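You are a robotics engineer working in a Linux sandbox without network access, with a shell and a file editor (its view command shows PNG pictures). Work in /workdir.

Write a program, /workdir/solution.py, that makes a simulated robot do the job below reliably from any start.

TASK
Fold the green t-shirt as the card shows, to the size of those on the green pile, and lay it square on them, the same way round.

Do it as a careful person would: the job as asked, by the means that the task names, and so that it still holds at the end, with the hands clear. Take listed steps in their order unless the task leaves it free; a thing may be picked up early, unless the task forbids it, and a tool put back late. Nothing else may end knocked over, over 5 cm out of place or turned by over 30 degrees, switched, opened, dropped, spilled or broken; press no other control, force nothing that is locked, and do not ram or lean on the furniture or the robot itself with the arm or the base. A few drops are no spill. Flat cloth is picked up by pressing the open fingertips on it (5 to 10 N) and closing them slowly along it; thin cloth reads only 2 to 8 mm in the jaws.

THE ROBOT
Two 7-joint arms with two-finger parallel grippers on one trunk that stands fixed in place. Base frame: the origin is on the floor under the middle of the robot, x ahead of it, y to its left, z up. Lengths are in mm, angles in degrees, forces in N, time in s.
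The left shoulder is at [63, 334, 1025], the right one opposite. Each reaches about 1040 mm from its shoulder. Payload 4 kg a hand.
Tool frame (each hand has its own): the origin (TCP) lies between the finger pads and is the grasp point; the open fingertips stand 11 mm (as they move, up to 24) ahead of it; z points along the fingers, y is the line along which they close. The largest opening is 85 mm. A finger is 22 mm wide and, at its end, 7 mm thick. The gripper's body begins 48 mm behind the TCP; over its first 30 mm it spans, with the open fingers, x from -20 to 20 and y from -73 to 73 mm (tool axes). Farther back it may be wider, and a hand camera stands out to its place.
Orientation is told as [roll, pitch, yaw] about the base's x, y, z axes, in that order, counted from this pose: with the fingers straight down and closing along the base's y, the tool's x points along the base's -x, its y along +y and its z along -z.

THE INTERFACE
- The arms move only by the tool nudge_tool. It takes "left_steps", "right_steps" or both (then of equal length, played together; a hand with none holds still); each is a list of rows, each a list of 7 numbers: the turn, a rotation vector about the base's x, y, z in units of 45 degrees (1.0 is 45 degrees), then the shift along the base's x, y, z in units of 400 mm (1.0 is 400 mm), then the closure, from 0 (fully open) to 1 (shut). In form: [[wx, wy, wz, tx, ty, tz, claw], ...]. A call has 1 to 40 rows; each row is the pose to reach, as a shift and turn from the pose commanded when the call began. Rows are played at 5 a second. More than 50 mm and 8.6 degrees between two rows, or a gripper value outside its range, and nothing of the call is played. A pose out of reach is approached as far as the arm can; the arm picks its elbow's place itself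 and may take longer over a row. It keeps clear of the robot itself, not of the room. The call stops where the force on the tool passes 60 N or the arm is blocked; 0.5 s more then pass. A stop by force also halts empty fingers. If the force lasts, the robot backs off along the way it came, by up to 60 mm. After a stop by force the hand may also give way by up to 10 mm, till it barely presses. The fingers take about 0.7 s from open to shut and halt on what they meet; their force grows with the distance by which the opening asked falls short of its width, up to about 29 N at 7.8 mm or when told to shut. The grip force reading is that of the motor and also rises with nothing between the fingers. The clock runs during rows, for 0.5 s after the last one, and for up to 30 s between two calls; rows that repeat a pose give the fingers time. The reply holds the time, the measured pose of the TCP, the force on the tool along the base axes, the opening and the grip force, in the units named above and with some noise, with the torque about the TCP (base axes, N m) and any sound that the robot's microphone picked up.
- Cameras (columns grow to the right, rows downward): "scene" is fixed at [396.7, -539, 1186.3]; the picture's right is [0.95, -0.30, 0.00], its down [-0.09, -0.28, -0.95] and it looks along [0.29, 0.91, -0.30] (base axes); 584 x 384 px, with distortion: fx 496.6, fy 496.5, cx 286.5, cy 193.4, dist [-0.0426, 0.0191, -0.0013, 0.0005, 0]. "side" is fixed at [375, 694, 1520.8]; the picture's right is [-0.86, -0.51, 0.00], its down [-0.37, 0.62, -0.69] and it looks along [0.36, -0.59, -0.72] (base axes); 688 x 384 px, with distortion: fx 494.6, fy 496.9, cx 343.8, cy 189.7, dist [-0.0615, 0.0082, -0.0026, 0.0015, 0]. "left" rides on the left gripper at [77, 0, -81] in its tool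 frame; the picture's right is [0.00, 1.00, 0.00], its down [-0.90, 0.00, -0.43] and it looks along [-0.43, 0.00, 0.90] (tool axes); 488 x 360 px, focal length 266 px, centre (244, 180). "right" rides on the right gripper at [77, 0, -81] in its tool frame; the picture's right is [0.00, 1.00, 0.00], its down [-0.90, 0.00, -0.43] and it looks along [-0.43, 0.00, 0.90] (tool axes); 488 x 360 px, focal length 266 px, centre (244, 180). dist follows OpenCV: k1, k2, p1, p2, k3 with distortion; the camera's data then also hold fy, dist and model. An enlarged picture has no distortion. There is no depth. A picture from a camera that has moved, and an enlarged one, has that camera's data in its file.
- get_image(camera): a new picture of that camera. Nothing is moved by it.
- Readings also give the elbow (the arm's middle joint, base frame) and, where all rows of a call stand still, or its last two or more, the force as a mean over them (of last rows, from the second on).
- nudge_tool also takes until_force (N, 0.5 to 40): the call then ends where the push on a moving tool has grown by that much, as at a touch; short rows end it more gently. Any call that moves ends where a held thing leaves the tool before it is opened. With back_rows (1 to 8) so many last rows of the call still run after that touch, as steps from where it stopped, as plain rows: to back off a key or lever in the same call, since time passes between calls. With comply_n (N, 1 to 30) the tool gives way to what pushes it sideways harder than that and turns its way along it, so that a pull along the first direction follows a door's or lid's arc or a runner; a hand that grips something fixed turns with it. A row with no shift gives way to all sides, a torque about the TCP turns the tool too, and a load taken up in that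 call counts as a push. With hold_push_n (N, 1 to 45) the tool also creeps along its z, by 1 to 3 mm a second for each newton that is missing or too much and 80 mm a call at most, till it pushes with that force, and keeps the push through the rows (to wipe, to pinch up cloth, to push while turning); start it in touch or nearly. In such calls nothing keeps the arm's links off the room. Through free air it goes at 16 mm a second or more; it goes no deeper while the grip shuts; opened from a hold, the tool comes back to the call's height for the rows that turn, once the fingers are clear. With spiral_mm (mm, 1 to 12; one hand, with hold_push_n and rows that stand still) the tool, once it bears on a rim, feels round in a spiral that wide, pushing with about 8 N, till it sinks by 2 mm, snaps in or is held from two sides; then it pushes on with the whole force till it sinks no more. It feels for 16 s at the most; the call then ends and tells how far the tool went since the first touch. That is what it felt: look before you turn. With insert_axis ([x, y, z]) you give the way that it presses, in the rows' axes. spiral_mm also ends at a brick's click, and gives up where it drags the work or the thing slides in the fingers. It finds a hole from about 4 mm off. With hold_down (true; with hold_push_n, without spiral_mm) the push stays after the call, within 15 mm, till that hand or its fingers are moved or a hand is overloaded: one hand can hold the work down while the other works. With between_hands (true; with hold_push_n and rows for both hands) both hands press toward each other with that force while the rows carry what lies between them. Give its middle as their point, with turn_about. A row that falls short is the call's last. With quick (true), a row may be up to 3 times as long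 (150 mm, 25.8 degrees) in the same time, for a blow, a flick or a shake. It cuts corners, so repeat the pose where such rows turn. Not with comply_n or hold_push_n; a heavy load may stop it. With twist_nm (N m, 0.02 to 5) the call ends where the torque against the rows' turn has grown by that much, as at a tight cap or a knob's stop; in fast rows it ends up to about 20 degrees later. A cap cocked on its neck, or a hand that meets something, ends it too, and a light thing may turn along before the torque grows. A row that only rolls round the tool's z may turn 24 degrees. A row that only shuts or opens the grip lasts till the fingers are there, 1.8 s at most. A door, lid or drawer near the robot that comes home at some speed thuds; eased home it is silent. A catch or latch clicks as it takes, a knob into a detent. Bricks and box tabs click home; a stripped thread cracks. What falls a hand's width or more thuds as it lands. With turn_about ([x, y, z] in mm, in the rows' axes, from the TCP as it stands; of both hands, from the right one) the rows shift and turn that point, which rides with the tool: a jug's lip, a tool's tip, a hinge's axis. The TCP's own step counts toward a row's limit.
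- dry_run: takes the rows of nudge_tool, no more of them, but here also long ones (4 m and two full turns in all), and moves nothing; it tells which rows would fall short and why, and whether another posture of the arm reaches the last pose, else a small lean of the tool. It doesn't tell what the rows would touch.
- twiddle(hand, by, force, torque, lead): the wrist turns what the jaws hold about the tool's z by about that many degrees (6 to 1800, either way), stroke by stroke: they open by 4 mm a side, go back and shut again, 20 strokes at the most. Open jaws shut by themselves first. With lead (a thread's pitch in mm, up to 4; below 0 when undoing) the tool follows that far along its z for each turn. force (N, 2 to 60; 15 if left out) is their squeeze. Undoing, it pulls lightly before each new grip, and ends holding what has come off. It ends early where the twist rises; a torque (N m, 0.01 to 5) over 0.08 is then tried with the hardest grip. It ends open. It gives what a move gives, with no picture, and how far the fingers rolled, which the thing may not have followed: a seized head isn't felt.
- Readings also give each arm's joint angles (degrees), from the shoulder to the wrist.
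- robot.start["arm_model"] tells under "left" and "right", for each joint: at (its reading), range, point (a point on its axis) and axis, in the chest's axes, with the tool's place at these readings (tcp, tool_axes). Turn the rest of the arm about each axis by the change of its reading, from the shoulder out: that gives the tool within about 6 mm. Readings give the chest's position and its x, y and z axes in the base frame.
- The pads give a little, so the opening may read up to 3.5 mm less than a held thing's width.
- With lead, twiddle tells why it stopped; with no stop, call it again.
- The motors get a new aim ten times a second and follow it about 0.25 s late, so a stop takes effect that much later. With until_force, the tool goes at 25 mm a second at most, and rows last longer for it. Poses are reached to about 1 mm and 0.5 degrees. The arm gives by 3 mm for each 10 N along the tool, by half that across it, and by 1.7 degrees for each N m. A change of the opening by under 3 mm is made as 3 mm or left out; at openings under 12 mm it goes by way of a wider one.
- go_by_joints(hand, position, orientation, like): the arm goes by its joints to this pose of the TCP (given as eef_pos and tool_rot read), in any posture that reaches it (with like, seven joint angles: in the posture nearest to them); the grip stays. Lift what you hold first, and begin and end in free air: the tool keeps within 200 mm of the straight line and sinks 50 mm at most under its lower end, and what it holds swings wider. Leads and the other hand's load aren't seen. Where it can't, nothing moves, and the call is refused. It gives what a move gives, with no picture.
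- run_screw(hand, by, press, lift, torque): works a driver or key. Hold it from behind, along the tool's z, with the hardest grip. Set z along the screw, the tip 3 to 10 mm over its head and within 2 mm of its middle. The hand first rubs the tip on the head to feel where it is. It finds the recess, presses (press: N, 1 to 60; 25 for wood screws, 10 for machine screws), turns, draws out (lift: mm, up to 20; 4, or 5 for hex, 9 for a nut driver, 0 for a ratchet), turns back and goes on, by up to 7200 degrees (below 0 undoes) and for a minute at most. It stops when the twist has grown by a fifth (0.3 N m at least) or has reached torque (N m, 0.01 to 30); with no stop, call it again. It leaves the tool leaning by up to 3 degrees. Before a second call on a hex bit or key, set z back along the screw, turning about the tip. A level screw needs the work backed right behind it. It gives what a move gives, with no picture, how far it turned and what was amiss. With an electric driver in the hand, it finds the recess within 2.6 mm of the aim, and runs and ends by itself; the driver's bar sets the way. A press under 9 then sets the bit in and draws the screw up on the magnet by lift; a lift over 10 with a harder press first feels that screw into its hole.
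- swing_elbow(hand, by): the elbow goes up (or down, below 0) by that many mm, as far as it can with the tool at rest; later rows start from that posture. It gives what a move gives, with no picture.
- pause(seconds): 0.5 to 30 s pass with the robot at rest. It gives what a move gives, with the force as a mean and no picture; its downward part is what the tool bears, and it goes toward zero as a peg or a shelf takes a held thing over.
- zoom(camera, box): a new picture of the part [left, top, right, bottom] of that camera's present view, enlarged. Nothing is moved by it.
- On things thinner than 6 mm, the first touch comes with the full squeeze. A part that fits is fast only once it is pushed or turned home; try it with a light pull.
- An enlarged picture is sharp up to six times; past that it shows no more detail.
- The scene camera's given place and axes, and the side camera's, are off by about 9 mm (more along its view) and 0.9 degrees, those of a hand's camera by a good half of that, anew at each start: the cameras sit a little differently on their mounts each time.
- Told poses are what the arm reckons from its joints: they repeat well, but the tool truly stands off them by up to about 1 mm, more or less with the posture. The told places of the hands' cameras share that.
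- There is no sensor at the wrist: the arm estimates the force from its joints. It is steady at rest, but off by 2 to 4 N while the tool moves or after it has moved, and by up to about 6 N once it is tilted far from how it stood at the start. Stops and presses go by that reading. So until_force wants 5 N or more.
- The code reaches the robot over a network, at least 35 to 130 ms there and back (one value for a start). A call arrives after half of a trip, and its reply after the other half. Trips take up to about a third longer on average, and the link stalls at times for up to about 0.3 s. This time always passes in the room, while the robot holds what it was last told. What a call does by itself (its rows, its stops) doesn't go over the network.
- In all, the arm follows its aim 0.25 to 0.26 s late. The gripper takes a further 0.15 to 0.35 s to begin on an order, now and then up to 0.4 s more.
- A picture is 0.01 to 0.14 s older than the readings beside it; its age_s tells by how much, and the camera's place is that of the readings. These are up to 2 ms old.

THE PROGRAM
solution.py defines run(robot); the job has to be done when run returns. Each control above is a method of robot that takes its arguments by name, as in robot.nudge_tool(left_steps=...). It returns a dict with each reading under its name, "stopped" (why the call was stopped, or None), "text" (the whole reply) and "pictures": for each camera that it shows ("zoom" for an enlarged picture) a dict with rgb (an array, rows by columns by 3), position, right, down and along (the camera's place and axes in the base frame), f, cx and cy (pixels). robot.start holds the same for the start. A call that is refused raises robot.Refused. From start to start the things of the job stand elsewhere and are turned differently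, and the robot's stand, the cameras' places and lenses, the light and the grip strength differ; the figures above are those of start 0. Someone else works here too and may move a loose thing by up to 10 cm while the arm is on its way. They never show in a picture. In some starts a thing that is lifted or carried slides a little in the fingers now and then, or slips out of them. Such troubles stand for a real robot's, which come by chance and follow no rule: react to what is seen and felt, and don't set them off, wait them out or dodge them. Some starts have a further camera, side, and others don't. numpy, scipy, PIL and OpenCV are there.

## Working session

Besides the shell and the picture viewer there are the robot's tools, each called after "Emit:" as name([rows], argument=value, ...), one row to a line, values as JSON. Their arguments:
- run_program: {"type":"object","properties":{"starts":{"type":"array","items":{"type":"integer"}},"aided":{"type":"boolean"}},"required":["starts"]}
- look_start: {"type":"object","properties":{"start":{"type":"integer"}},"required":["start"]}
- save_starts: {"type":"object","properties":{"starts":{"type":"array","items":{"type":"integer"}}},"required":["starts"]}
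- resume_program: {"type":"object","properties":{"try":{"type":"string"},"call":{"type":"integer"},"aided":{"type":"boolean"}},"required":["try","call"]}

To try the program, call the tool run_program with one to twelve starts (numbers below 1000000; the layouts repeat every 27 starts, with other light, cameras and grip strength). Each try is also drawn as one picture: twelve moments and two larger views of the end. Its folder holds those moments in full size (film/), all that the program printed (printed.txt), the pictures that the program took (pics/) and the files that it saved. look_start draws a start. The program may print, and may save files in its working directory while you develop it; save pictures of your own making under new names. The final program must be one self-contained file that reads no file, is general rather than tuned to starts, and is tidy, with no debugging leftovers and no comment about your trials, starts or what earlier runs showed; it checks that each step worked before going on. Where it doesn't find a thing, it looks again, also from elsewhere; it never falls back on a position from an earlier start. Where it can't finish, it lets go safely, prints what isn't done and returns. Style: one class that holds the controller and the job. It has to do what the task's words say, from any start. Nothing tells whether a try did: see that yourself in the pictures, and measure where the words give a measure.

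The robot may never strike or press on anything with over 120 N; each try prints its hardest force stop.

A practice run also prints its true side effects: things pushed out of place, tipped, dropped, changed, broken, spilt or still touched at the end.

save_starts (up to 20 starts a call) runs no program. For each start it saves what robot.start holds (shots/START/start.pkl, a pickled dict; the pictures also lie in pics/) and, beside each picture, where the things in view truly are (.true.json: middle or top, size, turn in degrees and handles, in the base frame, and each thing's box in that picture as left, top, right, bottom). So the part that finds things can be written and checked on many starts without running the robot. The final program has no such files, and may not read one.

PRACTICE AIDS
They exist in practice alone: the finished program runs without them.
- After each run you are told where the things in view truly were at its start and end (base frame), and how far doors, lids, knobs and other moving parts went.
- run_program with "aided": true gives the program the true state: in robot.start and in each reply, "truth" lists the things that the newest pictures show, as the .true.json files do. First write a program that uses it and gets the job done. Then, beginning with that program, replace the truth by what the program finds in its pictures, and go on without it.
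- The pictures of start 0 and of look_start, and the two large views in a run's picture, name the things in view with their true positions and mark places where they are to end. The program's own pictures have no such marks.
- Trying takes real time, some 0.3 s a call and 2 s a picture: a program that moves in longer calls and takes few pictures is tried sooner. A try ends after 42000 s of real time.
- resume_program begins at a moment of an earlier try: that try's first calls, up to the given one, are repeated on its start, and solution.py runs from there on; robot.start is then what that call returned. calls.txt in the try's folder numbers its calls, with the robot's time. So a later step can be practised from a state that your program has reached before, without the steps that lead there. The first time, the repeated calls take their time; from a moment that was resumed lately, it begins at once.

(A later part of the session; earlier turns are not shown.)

```bash
cd /workdir; sed -n 1,420p dev/core.py
```

```text
"""Folds the green t-shirt as its card shows and lays it on the pile.

Lengths are in mm and angles in degrees. A hand's pose is
[x, y, height, heading, tilt_x, tilt_y, opening]: the place of the fingertips
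over the table, the direction of the ridge that they pinch up, the way they
lean, and the opening asked. A step that fails raises RuntimeError.
"""
from itertools import cycle

import cv2
import numpy as np
from scipy.optimize import least_squares
from scipy.spatial import cKDTree
from scipy.spatial.transform import Rotation

HANDS = ("left", "right")
SHOULDER = {"left": np.array([63.0, 334, 1025]), "right": np.array([63.0, -334, 1025])}
REACH = 706       # shoulder to wrist, with the elbow a little bent
TOOL = 310        # wrist to TCP
TIP = 23.5        # TCP to the tips of nearly shut fingers
PARKED = {"left": [480, 620, 300, 10, 15, 3, 85], "right": [420, -430, 290, 0, 15, 0, 85]}

# Top views: corner, size in pixels and mm a pixel.
CORNER, SIZE, STEP = np.array([400.0, -420]), (470, 840), 1.5

# One side of the spread shirt: u runs from the middle to the sleeve, v from the neck to the hem.
NECK = [(-52, 0), (-25, 10), (0, 13), (25, 10), (52, 0)]
SHOULDER_SEAM, SLEEVE_TIP, CUFF_END, ARMPIT = (137, 38), (253, 105), (200, 182), (162, 168)
HEM_CORNER = (158, 420)
DRAWN_LENGTH = 425
PATTERN = {
    "neck": NECK + [SHOULDER_SEAM],
    "sleeve": [SHOULDER_SEAM, SLEEVE_TIP, CUFF_END, ARMPIT],
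    "side": [ARMPIT, HEM_CORNER],
    "hem": [(HEM_CORNER[0], DRAWN_LENGTH), (-50, DRAWN_LENGTH)],
}


def unit(degrees):
    return np.array([np.cos(np.radians(degrees)), np.sin(np.radians(degrees))])


def bearing(vector):
    return np.degrees(np.arctan2(vector[1], vector[0]))


def normed(vector):
    return vector / np.linalg.norm(vector, axis=-1, keepdims=True)


def turning(degrees):
    return np.column_stack([unit(degrees), unit(degrees + 90)])


def mirror_in(line):
    return 2 * np.outer(line, line) / (line @ line) - np.eye(2)


def nearest_turn(angle, to, period=360):
    """The angle, give or take whole periods, that lies nearest to another."""
    return to + (angle - to + period / 2) % period - period / 2


def disc(radius):
    return cv2.getStructuringElement(cv2.MORPH_ELLIPSE, (2 * round(radius / STEP) + 1,) * 2)


def points_of(mask):
    return np.argwhere(mask)[:, ::-1] * STEP + CORNER


class ShirtFolder:
    """Shakes the shirt out, spreads it face down, folds sides and hem, and turns it over on to the pile."""

    LAYER = 3             # thickness of the cloth
    FRICTION = 0.7        # of cloth on the table
    SKEW = 12             # the shirt is spread this much askew, its collar farther off

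    SIDE_JAW = 26         # openings for pinching up a side, the hem and the last fold
    HEM_JAW = 32
    TURN_JAW = 46
    HEM_INSET = 17        # how far in from the sides the hem and the last fold are taken
    TURN_INSET = 32
    TAPER = (2, -8)       # the sides are folded this far beyond the pile's, at the neck and at the hem
    FAR_BEND = {"left": 5, "right": -4}     # how far short of its mirror place a flap is laid
    NEAR_BEND = 14

    PATIENCE = 800        # seconds after which a shirt that lies on the pile is not folded anew
    TIME_LIMIT = 1300

    def __init__(self, robot):
        self.robot = robot
        self.reply = robot.start
        self.table = 740.0
        self.mount = np.zeros(6)
        self.pose = {hand: np.array([0, 0, 0, 0, 0, 0, 85.0]) for hand in HANDS}
        self.pile = self.pile_top = self.edge = self.blocked = None
        self.stage = "unprepared"     # what was last done to the shirt
        self.other_ends = cycle((140, 270, 90))     # where to take it if stretching shows nothing to go by
        self.troubles = 0             # how many steps in a row have failed
        self.collar = None            # the way its collar points once the sides are in

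    # ------------------------------------------------------------ arms

    @staticmethod
    def tool_axes(poses):
        poses = np.atleast_2d(poses)
        tilt = np.column_stack([poses[:, 5], -poses[:, 4], 0 * poses[:, 0]])
        spin = poses[:, 3:4] * [0, 0, 1]
        turn = Rotation.from_rotvec(tilt, degrees=True) * Rotation.from_rotvec(spin, degrees=True)
        return turn.as_matrix() * [1, -1, -1]

    def tcp(self, poses):
        """Where the TCP stands when the lowest part of the fingertips is at the pose."""
        poses = np.atleast_2d(poses)
        axes = self.tool_axes(poses)
        rise = axes[:, 2, 0]
        place = poses[:, :3] - TIP * axes[:, :, 2]
        place[:, :2] += 11 * np.clip(rise / 0.35, -1, 1)[:, None] * axes[:, :2, 0]
        place[:, 2] += self.table + 11 * abs(rise) + (poses[:, 6] / 2 + 3) * abs(axes[:, 2, 1])
        return place

    def reaches(self, hand, poses):
        wrist = self.tcp(poses) - TOOL * self.tool_axes(poses)[:, :, 2]
        return np.linalg.norm(wrist - SHOULDER[hand], axis=1) <= REACH

    def within_reach(self, hand, poses):
        """The poses, with the fingers leaning away from the shoulder as far as is needed."""
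        poses = np.array(poses)
        lean = np.zeros_like(poses)
        most = np.clip(62 + poses[:, 2] / 8, 0, 85) - np.linalg.norm(poses[:, 4:6], axis=1)
        lean[:, 4:6] = most.clip(0)[:, None] * normed(poses[:, :2] - SHOULDER[hand][:2])
        lean[self.reaches(hand, poses)] = 0
        for _ in range(8):
            lean /= 2
            poses += lean * ~self.reaches(hand, poses + lean)[:, None]
        return poses + lean

    @staticmethod
    def outward(hand, point):
        return bearing(point[:2] - SHOULDER[hand][:2])

    def at(self, hand, point=None, height=None, heading=None, tilt=None, opening=None):
        """The hand's present pose, with the given parts changed."""
        pose = self.pose[hand].copy()
        for part, value in ((slice(2), point), (2, height), (3, heading), (slice(4, 6), tilt), (6, opening)):
            if value is not None:
                pose[part] = value
        return pose

    def read_poses(self):
        for hand, pose in self.pose.items():
            turn = Rotation.from_euler("xyz", self.reply[hand + "_tool_rot"], degrees=True)
            axes = turn.as_matrix() * [-1, 1, -1]
            along = axes[:, 2]
            lean = np.degrees(np.arccos(np.clip(-along[2], -1, 1)))
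            pose[4:6] = lean * unit(bearing(along))
            level = self.tool_axes(pose)[0].T @ axes
            pose[3] -= bearing(level[:, 0])
            pose[:3] += self.reply[hand + "_eef_pos"] - self.tcp(pose)[0]

    def play(self, rows, **options):
        """Plays rows of poses; tells why they were stopped, or None."""
        done, total = 0, len(next(iter(rows.values())))
        while done < total:
            steps, count = {}, 40
            for hand, poses in rows.items():
                poses, now = np.array(poses[done:done + 40]), self.pose[hand]
                turns = Rotation.from_matrix(self.tool_axes(poses) @ self.tool_axes(now)[0].T)
                steps[hand] = np.column_stack([turns.as_rotvec(degrees=True) / 45,
                                               (self.tcp(poses) - self.tcp(now)) / 400,
                                               np.clip(1 - poses[:, 6] / 85, 0, 1)])
                count = min(count, len(poses), *np.flatnonzero(turns.magnitude() > 2.9))
            self.reply = self.robot.nudge_tool(
                **{hand + "_steps": steps[hand][:count].tolist() for hand in rows}, **options)
            done += count
            for hand in rows:
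                self.pose[hand] = np.array(rows[hand][done - 1])
            self.read_poses()
            if self.reply["stopped"]:
                return self.reply["stopped"]
            if any(np.linalg.norm(self.pose[hand][:2] - rows[hand][done - 1][:2]) > 25 for hand in rows):
                return "a hand fell short of its way"
        return None

    def move(self, ways, speed=235, rest=0, **options):
        """Takes the hands through their poses, in step with each other."""
        ways = {hand: np.vstack([self.pose[hand], way]) for hand, way in ways.items()}
        rows = {hand: [] for hand in ways}
        share = np.linspace(0, 1, 25)
        for leg in range(len(next(iter(ways.values()))) - 1):
            paths, cost = {}, np.full(len(share) - 1, 1e-6)
            for hand, way in ways.items():
                path = self.within_reach(hand, way[leg] + share[:, None] * (way[leg + 1] - way[leg]))
                if leg == 0:
                    path[0] = way[0]
                axes = self.tool_axes(path)
                turn = Rotation.from_matrix(axes[1:] @ axes[:-1].transpose(0, 2, 1)).magnitude()
                shift = np.linalg.norm(np.diff(self.tcp(path), axis=0), axis=1)
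                cost = np.maximum(cost, np.maximum(np.degrees(turn) / 8.2, shift * 5 / speed))
                paths[hand] = path
            cost = np.r_[0, np.cumsum(cost)]
            marks = np.linspace(0, cost[-1], int(np.ceil(cost[-1])) + 1)[1:]
            for hand, path in paths.items():
                rows[hand] += list(np.column_stack([np.interp(marks, cost, part) for part in path.T]))
        stop = self.play({hand: row + row[-1:] * rest for hand, row in rows.items()}, **options)
        if stop and "until_force" not in options:
            raise RuntimeError(stop)
        self.check_hold()
        return stop

    def check_hold(self):
        if any(self.pose[hand][6] == 0 and self.reply[hand + "_opening"] < 1 for hand in HANDS):
            raise RuntimeError("a hand holds no cloth")

    def level_pose(self, hand, point, heading, inward, opening, lean=0, roll=0):
        """A pose with both fingertips down, as near to the heading as the arm reaches.

        With a roll, the finger on the inward side stands a little higher.
        """
        outward = self.outward(hand, point)
        heading = nearest_turn(heading, outward, 180)
        for limit in (48, 57):
            for steered in np.linspace(heading, outward, 13):
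                aside = roll * unit(steered + 90) * np.sign(unit(steered + 90) @ inward)
                poses = np.array([[*point, 50, steered, *(more * unit(steered) + aside), opening]
                                  for more in range(lean, limit)])
                good = self.reaches(hand, poses) & self.reaches(hand, poses * [1, 1, 0, 1, 1, 1, 1])
                if good.any():
                    return poses[good.argmax()]
        raise RuntimeError("the shirt lies out of reach")

    def pinch(self, grips, opening, height, right_lean=0, roll=0):
        """Presses the open fingertips on the cloth, at about that height, and shuts them slowly along it.

        grips gives for each hand a point, a heading and the direction into the cloth.
        The finger on that side stays where it is, and the other one comes to it.
        """
        poses = {hand: self.level_pose(hand, *grip, opening, right_lean * (hand == "right"), roll)
                 for hand, grip in grips.items()}
        for rises, speed in (((120, 25), 235), ((0,), 70)):
            self.move({hand: [[*pose[:2], height + rise, *pose[3:]] for rise in rises]
                       for hand, pose in poses.items()}, speed)
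        rows = {}
        for hand, (_, _, inward) in grips.items():
            now = self.pose[hand]
            closing = unit(now[3] + 90)
            sweep = (closing @ inward) * closing * opening / 2
            shut = np.clip((np.arange(13) - 3) / 6, 0, 1)     # the fingers follow a row later than the arm
            rows[hand] = [self.at(hand, now[:2] + shut[row] * sweep + 0.5 * (row % 2) * unit(now[3]),
                                  opening=opening * (1 - shut[row + 1])) for row in range(12)]
        self.play(rows, hold_push_n=6, insert_axis=[0, 0, -1])
        self.check_hold()
        self.move({hand: self.at(hand, height=self.pose[hand][2] + 14) for hand in grips}, 70)

    def touch(self, point, height):
        """Feels down from a height with the left hand; gives the height of what it meets."""
        heading = self.outward("left", point)
        self.move({"left": [[*point, height + more, heading, 0, 0, 20] for more in (100, 0)]})
        if not self.move({"left": self.at("left", height=height - 75)}, until_force=6):
            raise RuntimeError("there is nothing to be felt")
        return self.pose["left"][2] + 0.3

    def release(self, wipes, opening=None):
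        """Opens the hands, strokes the pinched edges flat along the given vectors and rises."""
        self.move({hand: self.at(hand, opening=opening or self.SIDE_JAW) for hand in wipes}, rest=1)
        self.move({hand: [self.pose[hand] + [*(part * np.asarray(wipe, float)), rise, 0, 0, 0, 0]
                          for part, rise in ((0.5, 0), (1, 2), (1.2, 20), (1.2, 60))] for hand, wipe in wipes.items()})

    def withdraw(self, left):
        """Takes both hands up and away, the left one to where it looks."""
        self.move({hand: [self.at(hand, height=max(self.pose[hand][2], 130)), goal]
                   for hand, goal in zip(HANDS, (left, PARKED["right"]))}, rest=1)

    def lay_along(self, hand, first, last):
        """Lifts what a hand holds until it hangs, and lays it on the table from one y to another."""
        way = [self.at(hand, height=self.pose[hand][2] + 60)]
        for share, height in ((0, 570), (0, 530), (0.33, 400), (0.57, 275), (0.8, 150), (1, 15)):
            point = np.array([self.edge + 140, first + share * (last - first)])
            heading = self.outward(hand, point)
            way.append([*point, height, heading, *(min(height / 13, 40) * unit(heading)), 0])
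        self.stage = "heaped"
        self.move({hand: way})
        self.release({hand: (0, 0)}, 34)
        self.stage = "shaken"

    def back_off(self):
        """Shifts both hands up and toward their shoulders, without turning them."""
        steps = {hand: np.r_[-10 * unit(self.outward(hand, self.pose[hand])), 30, np.zeros(4)] for hand in HANDS}
        self.play({hand: [self.pose[hand] + row * steps[hand] for row in (1, 2, 3)] for hand in HANDS})

    def raise_arms(self):
        """Brings the arms into the posture that they work in."""
        for hand, position, like in (("right", [430, -200, 1050], [20, 15, 0, 90, 0, 70, 0]),
                                     ("left", [503, 400, 1150], [0, 20, 0, 83, 0, 68, 0])):
            self.reply = self.robot.go_by_joints(hand=hand, position=position, orientation=[0, 0, 180], like=like)
        self.read_poses()

    def let_go(self):
        """Opens the hands; what one of them still holds up is first laid on the free table."""
        shut = [hand for hand in HANDS if self.pose[hand][6] == 0]
        holding = [hand for hand in shut if self.reply[hand + "_opening"] > 1 and self.pose[hand][2] > 30]
        if holding:
            hand, other = holding[0], HANDS[holding[0] == "left"]
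            self.move({other: self.at(other, opening=50)}, rest=4)
            self.move({other: [self.at(other, height=max(self.pose[other][2], 130)), PARKED[other]]})
            self.move({hand: self.at(hand, height=max(self.pose[hand][2], 400))})
            self.lay_along(hand, 330, 600 if hand == "left" else 330)
        elif shut:
            self.release({hand: (0, 0) for hand in shut}, 50)

    # ------------------------------------------------------------ sight

    @staticmethod
    def view_pose(x, y, height, heading, lean):
        return [x, y, height, heading, *(lean * unit(heading)), 85]

    def look(self, pose=None):
        if pose is not None:
            self.withdraw(pose)
        return self.robot.get_image(camera="left")["pictures"]["left"]

    @staticmethod
    def camera(picture, mount):
        """The hand camera's true axes and place, given how it sits on its mount."""
        axes = np.column_stack([picture["right"], picture["down"], picture["along"]])
        return axes @ Rotation.from_rotvec(mount[:3], degrees=True).as_matrix(), picture["position"] + axes @ mount[3:]

    def calibrate(self, pictures):
        """Finds the mount that makes the pictures agree."""
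        sift, found, pairs = cv2.SIFT_create(500, contrastThreshold=0.02), [], []
        for picture in pictures:
            grey = cv2.cvtColor(np.ascontiguousarray(picture["rgb"]), cv2.COLOR_RGB2GRAY)
            spots, marks = sift.detectAndCompute(grey[:round(0.62 * len(grey))], None)
            rays = [[*((np.add(spot.pt, 0.25) - (picture["cx"], picture["cy"])) / picture["f"]), 1] for spot in spots]
            for other, (other_rays, other_marks) in enumerate(found):
                if min(len(rays), len(other_rays)) > 1:
                    pairs += [(len(found), other, rays[best.queryIdx], other_rays[best.trainIdx])
                              for best, second in cv2.BFMatcher().knnMatch(marks, other_marks, k=2)
                              if best.distance < 0.75 * second.distance]
            found.append((rays, marks))
        if len(pairs) < 10:
            return
        first, second, ray, other_ray = map(np.array, zip(*pairs))

        def meet(mount):
            axes, places = map(np.array, zip(*(self.camera(picture, mount) for picture in pictures)))
            a, b = np.einsum("nij,nj->ni", axes[first], ray), np.einsum("nij,nj->ni", axes[second], other_ray)
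            base, normal = places[second] - places[first], np.cross(a, b)
            square = (normal ** 2).sum(1)
            s, t = ((np.cross(base, way) * normal).sum(1) / square for way in (b, a))
            miss = (base * normal).sum(1) / np.sqrt(square) * pictures[0]["f"] / np.hypot(s, t)
            return miss, np.minimum(s, t)

        for limit in (10, 2, 1):
            miss, depth = meet(self.mount)
            keep = (abs(miss) < limit) & (depth > 150) & (depth < 1600)
            self.mount = least_squares(lambda mount: np.r_[meet(mount)[0][keep], mount / [2, 2, 2, 20, 20, 20]],
                                       self.mount, loss="soft_l1", f_scale=0.3).x

    def colours(self, picture, height):
        """Masks of the green, the white and the bare table, as seen from straight above."""
        axes, place = self.camera(picture, self.mount)
        lens = [[picture["f"], 0, picture["cx"] - 0.5], [0, picture["f"], picture["cy"] - 0.5], [0, 0, 1]]
        plane = np.column_stack([[STEP, 0, 0], [0, STEP, 0], [*CORNER, self.table + height] - place])
        top = cv2.warpPerspective(np.asarray(picture["rgb"], np.float32) + 6, lens @ axes.T @ plane, SIZE,
                                  flags=cv2.INTER_LINEAR | cv2.WARP_INVERSE_MAP)
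        seen = top.min(2) > 5
        red, green, blue = np.log(cv2.GaussianBlur(top, (0, 0), 0.8) + 0.1).transpose(2, 0, 1)
        greenness, blueness = green - red, blue - green
        bare = seen & (greenness < 0.15) & (blueness < -0.3)
        greenness -= np.median(greenness[bare])
        blueness -= np.median(blueness[bare])
        cloth = seen & (greenness > 0.27) & (blueness < 0.42)
        white = seen & ~cloth & (blueness > 0.28) & (green > np.median(green[bare]) - 0.35)
        return cloth, white, seen & ~cloth & (blueness < 0.22)

    def garments(self, picture, height, without=None):
        """The green things that lie on the table, the largest first."""
        cloth, white, bare = self.colours(picture, height)
        if without is not None:
            cloth &= ~without
        count, labels, stats, _ = cv2.connectedComponentsWithStats(
            cv2.morphologyEx(cloth.astype(np.uint8), cv2.MORPH_OPEN, disc(1.5)))
        found = []
        for label in range(1, count):
            if stats[label, cv2.CC_STAT_AREA] * STEP ** 2 < 1500:
                continue
            mask = (labels == label).astype(np.uint8)
            if bare[cv2.dilate(mask, disc(12)) > cv2.dilate(mask, disc(6))].mean() < 0.2:
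                continue
            hull = cv2.fillConvexPoly(np.zeros_like(mask), cv2.convexHull(cv2.findNonZero(mask)), 1)
            printed = cv2.morphologyEx(white & hull, cv2.MORPH_OPEN, disc(1.5))
            border = max(cv2.findContours(mask | cv2.dilate(printed, disc(1.5)), cv2.RETR_EXTERNAL,
                                          cv2.CHAIN_APPROX_NONE)[0], key=cv2.contourArea)
            cv2.fillPoly(mask, [border], 1)
            outline = border[::2, 0] * STEP + CORNER
            tangent = np.roll(outline, -2, 0) - np.roll(outline, 2, 0) + 1e-6
            normals = normed(tangent[:, ::-1] * [1, -1]) * np.sign(cv2.contourArea(border, True))
            inside = points_of(mask)
            found.append({"mask": mask, "inside": inside, "centre": inside.mean(0), "area": len(inside) * STEP ** 2,
                          "outline": outline + normals * STEP / 2, "normals": normals,
                          "print": points_of(printed & mask)})
        return sorted(found, key=lambda garment: -garment["area"])

    @staticmethod
    def measure(garment, axis):
        """The rectangle of a folded garment whose collar points about along the axis."""
        outline, normals = garment["outline"], garment["normals"]
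        for _ in range(3):
            across = turning(90) @ axis
            along, aside = outline @ axis, outline @ across
            middle = (along > along.min() + 15) & (along < along.max() - 30)
            sides = [middle & (normals @ across * side > 0.8) for side in (1, -1)]
            bottom = (normals @ axis < -0.8) & (along < along.mean())
            if min(part.sum() for part in (*sides, bottom)) < 8:
                return None
            slope = np.mean([np.polyfit(along[side], aside[side], 1)[0] for side in sides])
            axis = normed(axis + slope * across)
        left, right = (np.median(aside[side]) for side in sides)
```

```bash
cd /workdir; sed -n 420,700p dev/core.py
```

```text
        left, right = (np.median(aside[side]) for side in sides)
        top, foot = along.max(), np.median(along[bottom])
        box = {"axis": axis, "across": across, "width": left - right, "length": top - foot,
               "middle": axis * (top + foot) / 2 + across * (left + right) / 2,
               "out": max(aside.max() - left, right - aside.min(), foot - along.min())}
        return {**garment, **box, "fill": garment["area"] / (box["width"] * box["length"])}

    def as_folded(self, garment):
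        """The garment's rectangle if it lies folded with its print on top, else None."""
        if len(garment["print"]) * STEP ** 2 < 800:
            return None
        corners = cv2.boxPoints(cv2.minAreaRect(garment["outline"].astype(np.float32)))
        ways = normed(np.roll(corners, 1, 0) - corners)
        box = self.measure(garment, ways[np.argmax(ways @ (garment["centre"] - garment["print"].mean(0)))])
        return box if box and box["fill"] > 0.85 and box["out"] < 20 else None

    def pile_view(self, point):
        """A pose from which the hand camera looks straight down on a point."""
        heading = self.outward("left", point)
        return self.view_pose(*(point - 70 * unit(heading)), 340, heading, 25)

    def find_pile(self, pictures=()):
        """Measures the pile from straight above, after a search if it is not where it was."""
        def piles(picture):
            return list(filter(None, map(self.as_folded, self.garments(picture, 0.7 * (self.pile_top or 40)))))

        guesses = [self.pile["middle"]] if self.pile else [
            pile["middle"] for picture in pictures for pile in piles(picture)]
        for guess in [*guesses[:2], (700, -100), (700, 150), (650, -250), (700, 450)]:
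            point = np.array(guess, float)
            for _ in range(2):
                seen = piles(self.look(self.pile_view(point)))
                if not seen:
                    break
                pile = min(seen, key=lambda pile: np.linalg.norm(pile["middle"] - point))
                if np.linalg.norm(pile["middle"] - point) < 35:
                    self.pile = pile
                    return
                point = pile["middle"]
        raise RuntimeError("no pile is to be seen")

    def map_table(self, pictures):
        """Finds the table's near edge and what stands on the table behind the work."""
        edges, self.blocked = [], np.empty((0, 2))
        for picture in pictures:
            _, white, bare = self.colours(picture, 0)
            bare = cv2.morphologyEx(bare.astype(np.uint8), cv2.MORPH_OPEN, disc(15))
            edges += list(bare.argmax(1)[bare.any(1)] * STEP + CORNER[0])
            card = cv2.morphologyEx(white.astype(np.uint8), cv2.MORPH_CLOSE, disc(6))
            for garment in self.garments(picture, 0):
                card &= ~garment["mask"]
            self.blocked = np.vstack([self.blocked, points_of(cv2.morphologyEx(card, cv2.MORPH_OPEN, disc(9)))[::7]])
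        self.edge = np.percentile(edges, 30)
        self.blocked = self.blocked[(self.blocked[:, 0] > self.edge + 150) & (self.blocked[:, 1] < 760)]

    def room(self, y, margin):
        """How far out the table is free around y."""
        return self.blocked[abs(self.blocked[:, 1] - y) < margin, 0].min(initial=1200)

    def survey(self, height):
        """The shirt as seen from above, or None; looks from elsewhere if it is not wholly in view."""
        pile = cv2.dilate(self.pile["mask"], disc(14)) > 0
        for y in (430, 170, -100):
            found = self.garments(self.look(self.view_pose(610, y, 440, 0, 15)), height, pile)
            if found and found[0]["area"] > 8000 and found[0]["outline"][:, 1].min() > y - 420:
                return found[0]
        return None

    @staticmethod
    def match(shirt, points, normals, place):
        """The nearest of the outline's points to each point of a shape at a place, and how well it fits."""
        if "tree" not in shirt:
            shirt["tree"] = cKDTree(np.column_stack([shirt["outline"], 20 * shirt["normals"]]))
        origin, axes = place
        gap, index = shirt["tree"].query(np.column_stack([origin + points @ axes.T, 20 * normals @ axes.T]))
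        return index, np.exp(-(gap / 13) ** 2)

    def fit(self, shirt, points, normals, place):
        """Shifts and turns a shape from a rough place, its origin and axes, on to the outline."""
        origin, axes = place
        for _ in range(12):
            index, weight = self.match(shirt, points, normals, (origin, axes))
            placed, normal = origin + points @ axes.T, shirt["normals"][index]
            pivot = placed.mean(0)
            rows = np.column_stack([normal, ((placed - pivot) @ turning(90).T * normal).sum(1) / 100])
            miss = ((shirt["outline"][index] - placed) * normal).sum(1)
            step = np.linalg.solve(rows.T * weight @ rows + 0.1 * np.eye(3), rows.T * weight @ miss)
            turn = turning(np.degrees(step[2] / 100))
            origin, axes = pivot + step[:2] + turn @ (origin - pivot), turn @ axes
        return origin, axes

    def find_side(self, shirt):
        """Fits one side of the pattern to the outline.

        Gives its origin, its axes u and v as columns, how well each part fits,
        and where the sleeve's tip lies.
        """
        points, normals, parts = [], [], []
        for part, corners in PATTERN.items():
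            for a, b in zip(np.array(corners[:-1], float), np.array(corners[1:], float)):
                count = max(2, round(np.linalg.norm(b - a) / (7 if part == "sleeve" else 12)))
                points += [a + (b - a) * (i + 0.5) / count for i in range(count)]
                normals += [turning(-90) @ normed(b - a)] * count
                parts += [part] * count
        points, normals, parts = map(np.array, (points, normals, parts))

        def weights(place, chosen=slice(None)):
            return self.match(shirt, points[chosen], normals[chosen], place)[1]

        sleeve, guesses = parts == "sleeve", []
        for mirror in (np.eye(2), np.diag([-1.0, 1])):
            for anchor in (*np.flatnonzero(sleeve)[[10, 25]], np.flatnonzero(parts == "side")[10]):
                for point, normal in zip(shirt["outline"][::2], shirt["normals"][::2]):
                    axes = turning(bearing(normal) - bearing(mirror @ normals[anchor])) @ mirror
                    guesses.append((point - axes @ points[anchor], axes))
        guesses.sort(key=lambda guess: -weights(guess, slice(None, None, 2)).sum())
        place = max((self.fit(shirt, points, normals, guess) for guess in guesses[:15]),
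                    key=lambda place: weights(place).sum())
        side = {part: weights(place, parts == part).mean() for part in PATTERN}
        origin, axes = self.fit(shirt, points[sleeve], normals[sleeve], place)
        side["sleeve"] = weights((origin, axes), sleeve).mean()
        return {**side, "origin": place[0], "axes": place[1], "tip": origin + axes @ SLEEVE_TIP}

    def follow(self, strip, shift):
        """Where the strip's collar end has been drawn to: a shift and a turn, from the rough shift."""
        axis = strip["axis"]
        top = (strip["outline"] @ axis).max()
        end = strip["outline"] @ axis > top - 140
        points, normals = strip["outline"][end], strip["normals"][end]
        for seen in self.garments(self.look(), 5):
            if np.linalg.norm(seen["inside"] - points.mean(0) - shift, axis=1).min() < 20:
                place = self.fit(seen, points, normals, (axis * ((seen["outline"] @ axis).max() - top), np.eye(2)))
                if self.match(seen, points, normals, place)[1].mean() > 0.5:
                    return place
        raise RuntimeError("the collar is not to be seen")

    def misfit(self):
        """How far the edges, the size and the collar of the shirt on the pile are from those of the pile."""
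        pile, picture = self.pile, self.look(self.pile_view(self.pile["middle"]))
        edges, top = (min(self.garments(picture, self.pile_top + more), default=None,
                          key=lambda seen: np.linalg.norm(seen["centre"] - pile["middle"])) for more in (15, 27))
        if not (edges and top and 0.7 < len(top["print"]) / len(pile["print"]) < 1.3):
            return np.inf
        frame = np.column_stack([pile["axis"], pile["across"]])
        outline, size = (edges["outline"] - pile["middle"]) @ frame, np.array([pile["length"], pile["width"]])
        ours, theirs = top["print"].mean(0), pile["print"].mean(0)
        tree = cKDTree(pile["print"] - theirs)
        turn = min(range(-180, 180, 2),
                   key=lambda turn: (tree.query((top["print"][::4] - ours) @ turning(turn))[0] ** 2).mean())
        neck = pile["middle"] + pile["axis"] * (pile["length"] / 2 - 13) - theirs
        return max(*(abs(outline).max(0) - size / 2), *(np.ptp(outline, axis=0) - size),
                   *abs((ours + turning(turn) @ neck - theirs - neck) @ frame))

    @staticmethod
    def corner(shirt, near, direction, radius=45):
        """The outermost point along a direction near a place, and the way into the cloth there."""
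        outline, inside = shirt["outline"], shirt["inside"]
        away = np.linalg.norm(outline - near, axis=1)
        close = outline[away < away.min() + radius]
        reach = close @ direction
        point = close[reach > reach.max() - 2].mean(0)
        return point, normed(inside[np.linalg.norm(inside - point, axis=1) < 35].mean(0) - point)

    def end(self, shirt, direction):
        return self.corner(shirt, shirt["centre"] + 600 * direction, direction)

    def lobe(self, shirt):
        """The end of the largest piece that stands out from a heap, and the way into it."""
        mask = shirt["mask"]
        depth = cv2.distanceTransform(mask, cv2.DIST_L2, 5)
        core = depth > 0.7 * depth.max()
        beyond = cv2.distanceTransform((~core).astype(np.uint8), cv2.DIST_L2, 5) - 0.7 * depth.max()
        beyond = np.clip(beyond, 0, None) * mask
        count, labels = cv2.connectedComponents((beyond > 2).astype(np.uint8))
        if count < 2:
            return self.end(shirt, unit(180))
        best = labels == 1 + np.argmax([beyond[labels == label].sum() for label in range(1, count)])
        end = points_of(best & (beyond > 0.7 * beyond[best].max())).mean(0)
        return self.corner(shirt, end, normed(end - shirt["centre"]))

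    # ------------------------------------------------------------ the job

    def prepare(self):
        """Raises the arms, sets the camera right and finds the table and the pile."""
        self.raise_arms()
        views = [(520, 400, 460, 0, 35), (570, 240, 435, -45, 45), (640, 70, 295, -85, 30),
                 (650, -75, 345, -35, 25), (610, 0, 295, 55, 28), (625, 170, 385, 0, 15)]
        pictures = [self.look(self.view_pose(*view)) for view in views]
        self.calibrate(pictures)
        self.map_table([pictures[0], pictures[-1]])
        bare = self.colours(pictures[0], 0)[2].astype(np.uint8)
        free = points_of(cv2.erode(cv2.morphologyEx(bare, cv2.MORPH_CLOSE, disc(5)), disc(70)))
        if not len(free):
            raise RuntimeError("there is no room on the table")
        self.table += self.touch(free[np.linalg.norm(free - (600, 500), axis=1).argmin()], 35)
        self.read_poses()
        self.find_pile(pictures[::-1])
        self.pile_top = self.touch(self.pile["middle"], 80)
        self.stage = "heaped"

    def on_table(self, point, inward):
        """The point, moved into the cloth until the table is under it."""
        if inward[0] > 0.3:
            return point + inward * max(0, self.edge + 8 - point[0]) / inward[0]
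        return point

    def loose_grip(self, end, inward, depth):
        """Where to take a loose end of the shirt: deeper in after each miss."""
        return self.on_table(end + (depth + 6 * self.troubles) * inward, inward), bearing(inward), np.zeros(2)

    def shake_out(self, end, inward, depth, course=(160, 700)):
        """Lifts the shirt by one end until it hangs, and lays it out along the table."""
        self.pinch({"left": self.loose_grip(end, inward, depth)}, 40, 6)
        self.lay_along("left", *course)

    def take_off_pile(self):
        """Lifts the shirt off the pile and lays it out along the table."""
        point = self.pile["middle"] + self.pile["axis"] * self.pile["length"] / 4
        self.pinch({"left": (point, self.outward("left", point), np.zeros(2))}, 50, self.pile_top + 14)
        self.stage = "heaped"
        self.move({"left": self.at("left", height=330)})
        self.lay_along("left", 160, 700)
        self.find_pile()

    def stretch_out(self, shirt):
        """Takes the long-drawn shirt by both ends, pulls it taut and draws it on to the table."""
        grips = {"left": self.loose_grip(*self.end(shirt, unit(90)), 14),
                 "right": self.loose_grip(*self.end(shirt, unit(-90)), 5)}
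        self.pinch(grips, 30, 4)
        right_y = max(150, self.pile["outline"][:, 1].max() + 80)
        span = np.linalg.norm(grips["left"][0] - grips["right"][0])

        def both(x, height, span, skew=0):
            places = np.array([x, right_y]) + span * unit(90 - skew), np.array([x, right_y])
            return {hand: [*place, height, self.outward(hand, place), *(15 * unit(self.outward(hand, place))), 0]
                    for hand, place in zip(HANDS, places)}

        def through(*stations):
            return {hand: [station[hand] for station in stations] for hand in HANDS}

        taut = np.clip(460, span, span + 45)
        end = min(self.edge + 315, self.room(right_y, 110) - 45)
        self.move(through({hand: self.at(hand, height=60) for hand in HANDS}, both(self.edge + 20, 370, span),
                          both(self.edge - 10, 370, taut)), rest=2)
        self.move(through(both(self.edge - 30, 280, taut), both(self.edge + 100, 110, taut - 10, 3),
                          both(end, 8, taut - 25, 7)))
        self.release({hand: (0, 0) for hand in HANDS}, 30)
        self.stage = "stretched"

    def sleeve_tip(self, shirt, side):
        return self.corner(shirt, side["tip"], normed(side["axes"] @ [1, -0.2]), 20)

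    def hem_corner(self, shirt, side):
        return self.corner(shirt, side["origin"] + side["axes"] @ HEM_CORNER, normed(side["axes"] @ [1, 1.3]), 90)

    def side_grips(self, shirt, side):
        """Where to take one side: by the sleeve's tip and by the corner of the hem."""
        u, v = side["axes"].T
        tip, inward = self.sleeve_tip(shirt, side)
        hem, into_hem = self.hem_corner(shirt, side)
        return {"left": (self.on_table(tip + 11 * inward, inward), bearing(v), -u),
                "right": (self.on_table(hem + 15 * into_hem, into_hem), bearing(v), -u)}

    def carried(self, hand, change, place):
        """The hand's heading once the cloth that it holds has been turned or flipped by a matrix."""
        return nearest_turn(bearing(change @ unit(self.pose[hand][3])), self.outward(hand, place))

    def arc(self, hand, hinge, start, offset, heading, angles, height, tilt=(0, 0)):
        """Poses that swing a flap's held point from start over the hinge, to a given offset from its mirror place."""
        radius, now = np.linalg.norm(start - hinge), self.pose[hand]
        poses = []
        for angle in angles:
            share, (out, up) = angle / 180, unit(angle)
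            point = hinge + (start - hinge) * out + share * offset
            turned = (angle - angles[0]) / (180 - angles[0])
            poses.append([*point, 0.85 * radius * up + 3 + share * (height - 3),
                          heading[0] + turned * (heading[1] - heading[0]), *(share * np.asarray(tilt, float)), now[6]])
        return poses

    def half_widths(self):
        """How far from the middle the sides are folded, at the neck and at the hem.
```

```bash
cd /workdir; sed -n 700,960p dev/core.py
```

```text
        """How far from the middle the sides are folded, at the neck and at the hem.

        The hem is made narrower, as its flaps open a little while the packet is turned over.
        """
        return self.pile["width"] / 2 + np.array(self.TAPER)

    @staticmethod
    def hinge(origin, axes, half_widths, point):
        """The point of a side's crease that lies nearest to a point of its flap."""
        top, foot = origin + np.column_stack([half_widths, [0, HEM_CORNER[1]]]) @ axes.T
        along = normed(foot - top)
        return top + along * ((point - top) @ along)

    def flap_offset(self, hand, bend, v):
        """A side flap loses some width in its bend, and is laid a little short of the hem."""
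        return bend - 5 * v * (hand == "right")

    def trailing(self, height, length):
        """How far ahead of its flat place cloth comes to lie when it is drawn from a height."""
        drag = self.FRICTION * height
        lifted = np.sqrt(height ** 2 + drag ** 2 + 2 * drag * length) - drag
        pull = self.FRICTION * max(length - lifted, 1)
        return lifted - pull * np.arcsinh(lifted / pull)

    def spread(self, shirt, side):
        """Hangs the shirt by one side, draws it flat on to the table and folds that side in."""
        grips = self.side_grips(shirt, side)
        tip = side["tip"]
        self.pinch(grips, self.SIDE_JAW, 2)
        held = {"left": np.subtract(SLEEVE_TIP, [np.linalg.norm(grips["left"][0] - tip) + self.SIDE_JAW / 2, -3]),
                "right": np.subtract(HEM_CORNER, [10 + self.SIDE_JAW / 2, 12])}
        u, v = unit(-self.SKEW), unit(-90 - self.SKEW)
        origin = np.array([self.edge + 18 + SLEEVE_TIP[0] * u[0] - SLEEVE_TIP[1] * v[0], 715])
        crease = origin + self.pile["width"] / 2 * u + np.outer([100, 250, 400], v)
        origin[0] -= np.clip(max(x + 8 - self.room(y, 75) for x, y in crease), 0, 25)
        change = np.column_stack([-u, v]) @ side["axes"].T
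        first = (self.edge - 20 - origin[0] - held["left"][1] * v[0]) / u[0]
        ways = {}
        for hand, (out, down) in held.items():
            line, lower = origin + down * v, 70 * (hand == "right")
            heading = self.carried(hand, change, line)
            way = [self.at(hand, self.pose[hand][:2] + 15 * grips[hand][2], 60)]
            for along, height, lean in ((first + 110, 540, 35), (first, 540, 35), (first, 230, 15)):
                place = line + along * u
                way.append([*place, height - lower, heading, *(lean * unit(self.outward(hand, place))), 0])
            start = line + out * u
            hinge = self.hinge(origin, np.column_stack([u, v]), self.half_widths(), start)
            height = np.linalg.norm(start - hinge) + 70
            drawn = out - self.trailing(height, 2 * out + 23) - (8 if hand == "left" else 18)
            way.append([*(line + drawn * u), height, heading, 0, 0, 0])
            offset = self.flap_offset(hand, self.FAR_BEND[hand] * u, v)
            ways[hand] = way + self.arc(hand, hinge, start, offset, (heading, heading),
                                        (110, 130, 150, 165, 180), 4 * self.LAYER, 20 * u)
        self.move(ways)
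        self.release({hand: -22 * u for hand in HANDS})
        self.stage = "spread"

    def far_fold(self, shirt, side):
        """The folded edge opposite the open side: its distance from the middle at neck and hem."""
        out, down = ((shirt["outline"] - side["origin"]) @ side["axes"]).T
        edge = (shirt["normals"] @ side["axes"][:, 0] < -0.7) & (down > 35) & (down < HEM_CORNER[1] - 15) & (out < 0)
        if edge.sum() < 40:
            return None
        line = np.polyfit(down[edge], -out[edge], 1)
        return np.polyval(line, [0, HEM_CORNER[1]]), abs(np.polyval(line, down[edge]) + out[edge]).max()

    def lies_ready(self, shirt, side):
        """Whether the shirt lies flat and face down, with its far side folded in."""
        fold = self.far_fold(shirt, side)
        return (fold is not None and len(shirt["print"]) * STEP ** 2 < 100
                and min(side[part] for part in PATTERN) > 0.5 and fold[1] < 12
                and (abs(fold[0] - self.half_widths()) - self.slack() < [11, 15]).all())

    def open_out(self, shirt):
        """Takes the next step toward a shirt that lies face down with its sides in.

        Hung by a sleeve, laid out at the left and stretched by its ends, a shirt shows one whole side.
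        """
        side = self.find_side(shirt)
        wide = shirt["area"] > 68000
        flat = wide and min(side["sleeve"], side["side"]) > 0.6
        if flat and self.lies_ready(shirt, side):
            self.fold_side(shirt, side)
        elif self.stage == "shaken" and np.ptp(shirt["outline"][:, 1]) > 370:
            self.stretch_out(shirt)
        elif flat and self.can_take(shirt, side):
            self.spread(shirt, side)
        elif wide and side["sleeve"] > 0.82 and max(side["neck"], side["side"]) > 0.6:
            self.shake_out(*self.sleeve_tip(shirt, side), 16)
        elif wide and side["hem"] > 0.68 and side["side"] > 0.55:
            self.shake_out(*self.hem_corner(shirt, side), 16, (770, 240))
        else:
            self.shake_out(*self.loose_end(shirt))

    def loose_end(self, shirt):
        """An end by which to lift a shirt whose shape is not known, the way into it, and how deep to pinch."""
        if self.stage == "shaken":
            return *self.end(shirt, unit(-90)), 12
        if self.stage == "stretched":
            return *self.end(shirt, unit(next(self.other_ends))), 16
        end, inward = self.lobe(shirt)
        if np.linalg.norm(self.pile["outline"] - end - 24 * inward, axis=1).min() < 30:
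            end, inward = self.end(shirt, normed(shirt["centre"] - self.pile["middle"]))
        return end, inward, 24

    def can_take(self, shirt, side):
        """Whether both hands reach the side without crossing."""
        grips = self.side_grips(shirt, side)
        between = grips["left"][0] - grips["right"][0]
        return (between[1] > -60 and 250 < np.linalg.norm(between) < 400 and all(
            np.linalg.norm(grips[hand][0] - SHOULDER[hand][:2]) < 960 for hand in HANDS))

    def fold_side(self, shirt, side):
        """Folds the open side and its sleeve in.

        What the far fold is off by is shared between the width and the collar's place in the middle.
        """
        u, v = side["axes"].T
        widths = self.half_widths() - 0.4 * (self.far_fold(shirt, side)[0] - self.half_widths())
        grips = self.side_grips(shirt, side)
        self.pinch(grips, self.SIDE_JAW, 2)
        ways = {}
        for hand, (point, _, inward) in grips.items():
            start = point + inward * self.SIDE_JAW / 2
            hinge = self.hinge(side["origin"], side["axes"], widths, start)
            heading = self.pose[hand][3], self.carried(hand, -mirror_in(start - hinge), hinge)
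            ways[hand] = self.arc(hand, hinge, start, self.flap_offset(hand, self.NEAR_BEND * u, v), heading,
                                  (25, 45, 70, 90, 110, 135, 160, 180), (6 if hand == "left" else 4) * self.LAYER)
        self.move(ways)
        self.release({hand: -22 * u for hand in HANDS})
        self.stage, self.collar = "narrowed", -v

    def slack(self):
        """Measures are held close to the card's figures at first, and to the job's once time runs short."""
        return 0 if self.reply["time"] < 0.75 * self.PATIENCE else 5

    def folded_to(self, shirt, length):
        """The shirt's rectangle if it is a clean one of that length and the pile's width, else None."""
        box = self.measure(shirt, self.collar)
        if (box and max(abs(box["width"] - self.pile["width"]), abs(box["length"] - length), box["out"])
                < 18 + self.slack() and box["fill"] > 0.85):
            return box
        return None

    def end_grips(self, box, depth, inset):
        """Where to take the end of a rectangle that is away from the collar: at both corners."""
        frame, grips = np.column_stack([box["axis"], box["across"]]), {}
        along, aside = ((box["outline"] - box["middle"]) @ frame).T
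        beside = abs(along + box["length"] / 2 - 50) < 25
        for hand, side in zip(HANDS, (-1, 1)):
            line = np.median(aside[beside & (side * aside > 0)]) - side * inset
            end = max(along[abs(aside - line) < 9].min(), -box["length"] / 2 - 5)
            grips[hand] = (box["middle"] + frame @ [end + depth, line], bearing(box["across"]), box["axis"])
        return grips

    def fold_hem(self, strip):
        """Draws the strip within reach of both hands and folds its hem up to the collar."""
        self.find_pile()
        axis = strip["axis"]
        grips = self.end_grips(strip, self.HEM_JAW / 2 - 3, self.HEM_INSET)
        self.pinch(grips, self.HEM_JAW, 4, right_lean=25, roll=7)
        fold = strip["middle"] + axis * (strip["length"] / 2 - self.pile["length"])
        shift = -axis * max(0, fold[1] - max(150, self.pile["outline"][:, 1].max() + 85)) / axis[1]
        starts = {hand: grips[hand][0] + axis * self.HEM_JAW / 2 for hand in HANDS}
        mirror = mirror_in(strip["across"])
        headings = {hand: (self.pose[hand][3], self.carried(hand, mirror, fold + shift)) for hand in HANDS}
        tilts = {"left": np.zeros(2), "right": 30 * unit(headings["right"][0])}

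        def swing(hand, shift, turn):
            hinge = starts[hand] + axis * ((fold - starts[hand]) @ axis)
            gathered = -5 * axis * (hand == "right")     # the leaning hand takes up more cloth
            poses = self.arc(hand, shift + turn @ hinge, shift + turn @ starts[hand], gathered, headings[hand],
                             (70, 90, 110, 130, 150, 165, 180), 8 * self.LAYER)
            return [np.add(pose, [0, 0, 0, 0, *tilts[hand], 0]) for pose in poses]

        ways = {}
        for hand, start in starts.items():
            drawn = start + shift + axis * self.trailing(120, strip["length"])
            ways[hand] = [self.at(hand, height=30), self.at(hand, start + 0.4 * (drawn - start), 120, tilt=tilts[hand]),
                          self.at(hand, drawn, 120, tilt=tilts[hand]), *swing(hand, shift, np.eye(2))[:3]]
        self.move(ways)
        place = self.follow(strip, shift)
        self.move({hand: swing(hand, *place)[3:] for hand in HANDS})
        self.release({hand: 26 * axis for hand in HANDS}, self.HEM_JAW)
        self.stage = "folded"

    def turn_over(self, packet):
        """Hangs the packet by its fold and lays it on the pile, print up."""
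        self.find_pile()
        pile, axis, inset = self.pile, packet["axis"], self.TURN_JAW / 2
        self.pinch(self.end_grips(packet, inset - 5, self.TURN_INSET), self.TURN_JAW, 11, right_lean=35)
        left, right = (self.pose[hand][:2] for hand in HANDS)
        middle = (left + right) / 2
        turn = nearest_turn(bearing(pile["axis"]) - bearing(mirror_in(left - right) @ axis), 90)
        goal = pile["middle"] - pile["axis"] * (pile["length"] / 2 - inset - 3)
        hang, low = packet["length"] - inset, self.pile_top + 17
        lifted, over = middle + 0.45 * hang * axis, goal + (hang + 35) * pile["axis"]
        carry = [(middle + 20 * axis, 45, 0), (lifted, hang, 0)]
        carry += [(lifted + share * (over - lifted), low + hang + 10, share) for share in (0.1, 0.3, 0.5, 0.7, 0.85, 1)]
        lay = [(goal + share * (over - goal), low + share * (hang - 22), 1) for share in (1, 0.5, 0.1, 0)]
        starts = {hand: self.pose[hand].copy() for hand in HANDS}

        def pose(hand, place, height, share):
            start, spin = starts[hand], turning(share * turn)
            point = place + spin @ (start[:2] - middle)
            heading = min(start[3] + share * turn, self.outward(hand, point) + 140)
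            return [*point, height, heading, *(spin @ start[4:6] + 25 * share * pile["axis"]), 0]

        for stations, speed in ((carry, 235), (lay, 150)):
            self.move({hand: [pose(hand, *station) for station in stations] for hand in HANDS}, speed)
        self.release({hand: -16 * pile["axis"] for hand in HANDS}, 44)
        self.stage = "laid"

    def step(self):
        """Looks at how far the job has come and takes its next step."""
        if self.stage == "unprepared":
            self.prepare()
        if self.stage == "laid":
            if self.misfit() < 18 + self.slack():
                self.stage = "done"
            elif self.reply["time"] < self.PATIENCE:
                self.take_off_pile()
            else:
                self.stage = "askew"
            return
        shirt = self.survey({"narrowed": 8, "folded": 15}.get(self.stage, 4))
        if shirt is None:
            self.take_off_pile()
        elif self.stage == "folded" and (packet := self.folded_to(shirt, self.pile["length"])):
            self.turn_over(packet)
        elif self.stage == "narrowed" and (strip := self.folded_to(shirt, DRAWN_LENGTH)):
            self.fold_hem(strip)
        else:
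            self.open_out(shirt)

    def clear_hands(self):
        """Lets go and takes the arms back, also where one of them is stuck."""
        for action in (self.let_go, self.let_go, self.back_off, self.raise_arms):
            try:
                action()
            except (RuntimeError, self.robot.Refused) as trouble:
                print("While clearing the hands:", trouble)

    def work(self):
        while self.stage not in ("done", "askew") and self.troubles < 5 and self.reply["time"] < self.TIME_LIMIT:
            try:
                self.step()
                self.troubles = 0
                print("The shirt is now", self.stage)
            except (RuntimeError, ValueError, self.robot.Refused) as trouble:
                self.troubles += 1
                print("Looking again:", trouble)
                self.clear_hands()
        if self.stage != "done":
            self.clear_hands()
            lacking = "square" if self.stage == "askew" else "folded and laid"
            print(f"Not done: the shirt is not {lacking} on the pile.")


def run(robot):
    ShirtFolder(robot).work()
```

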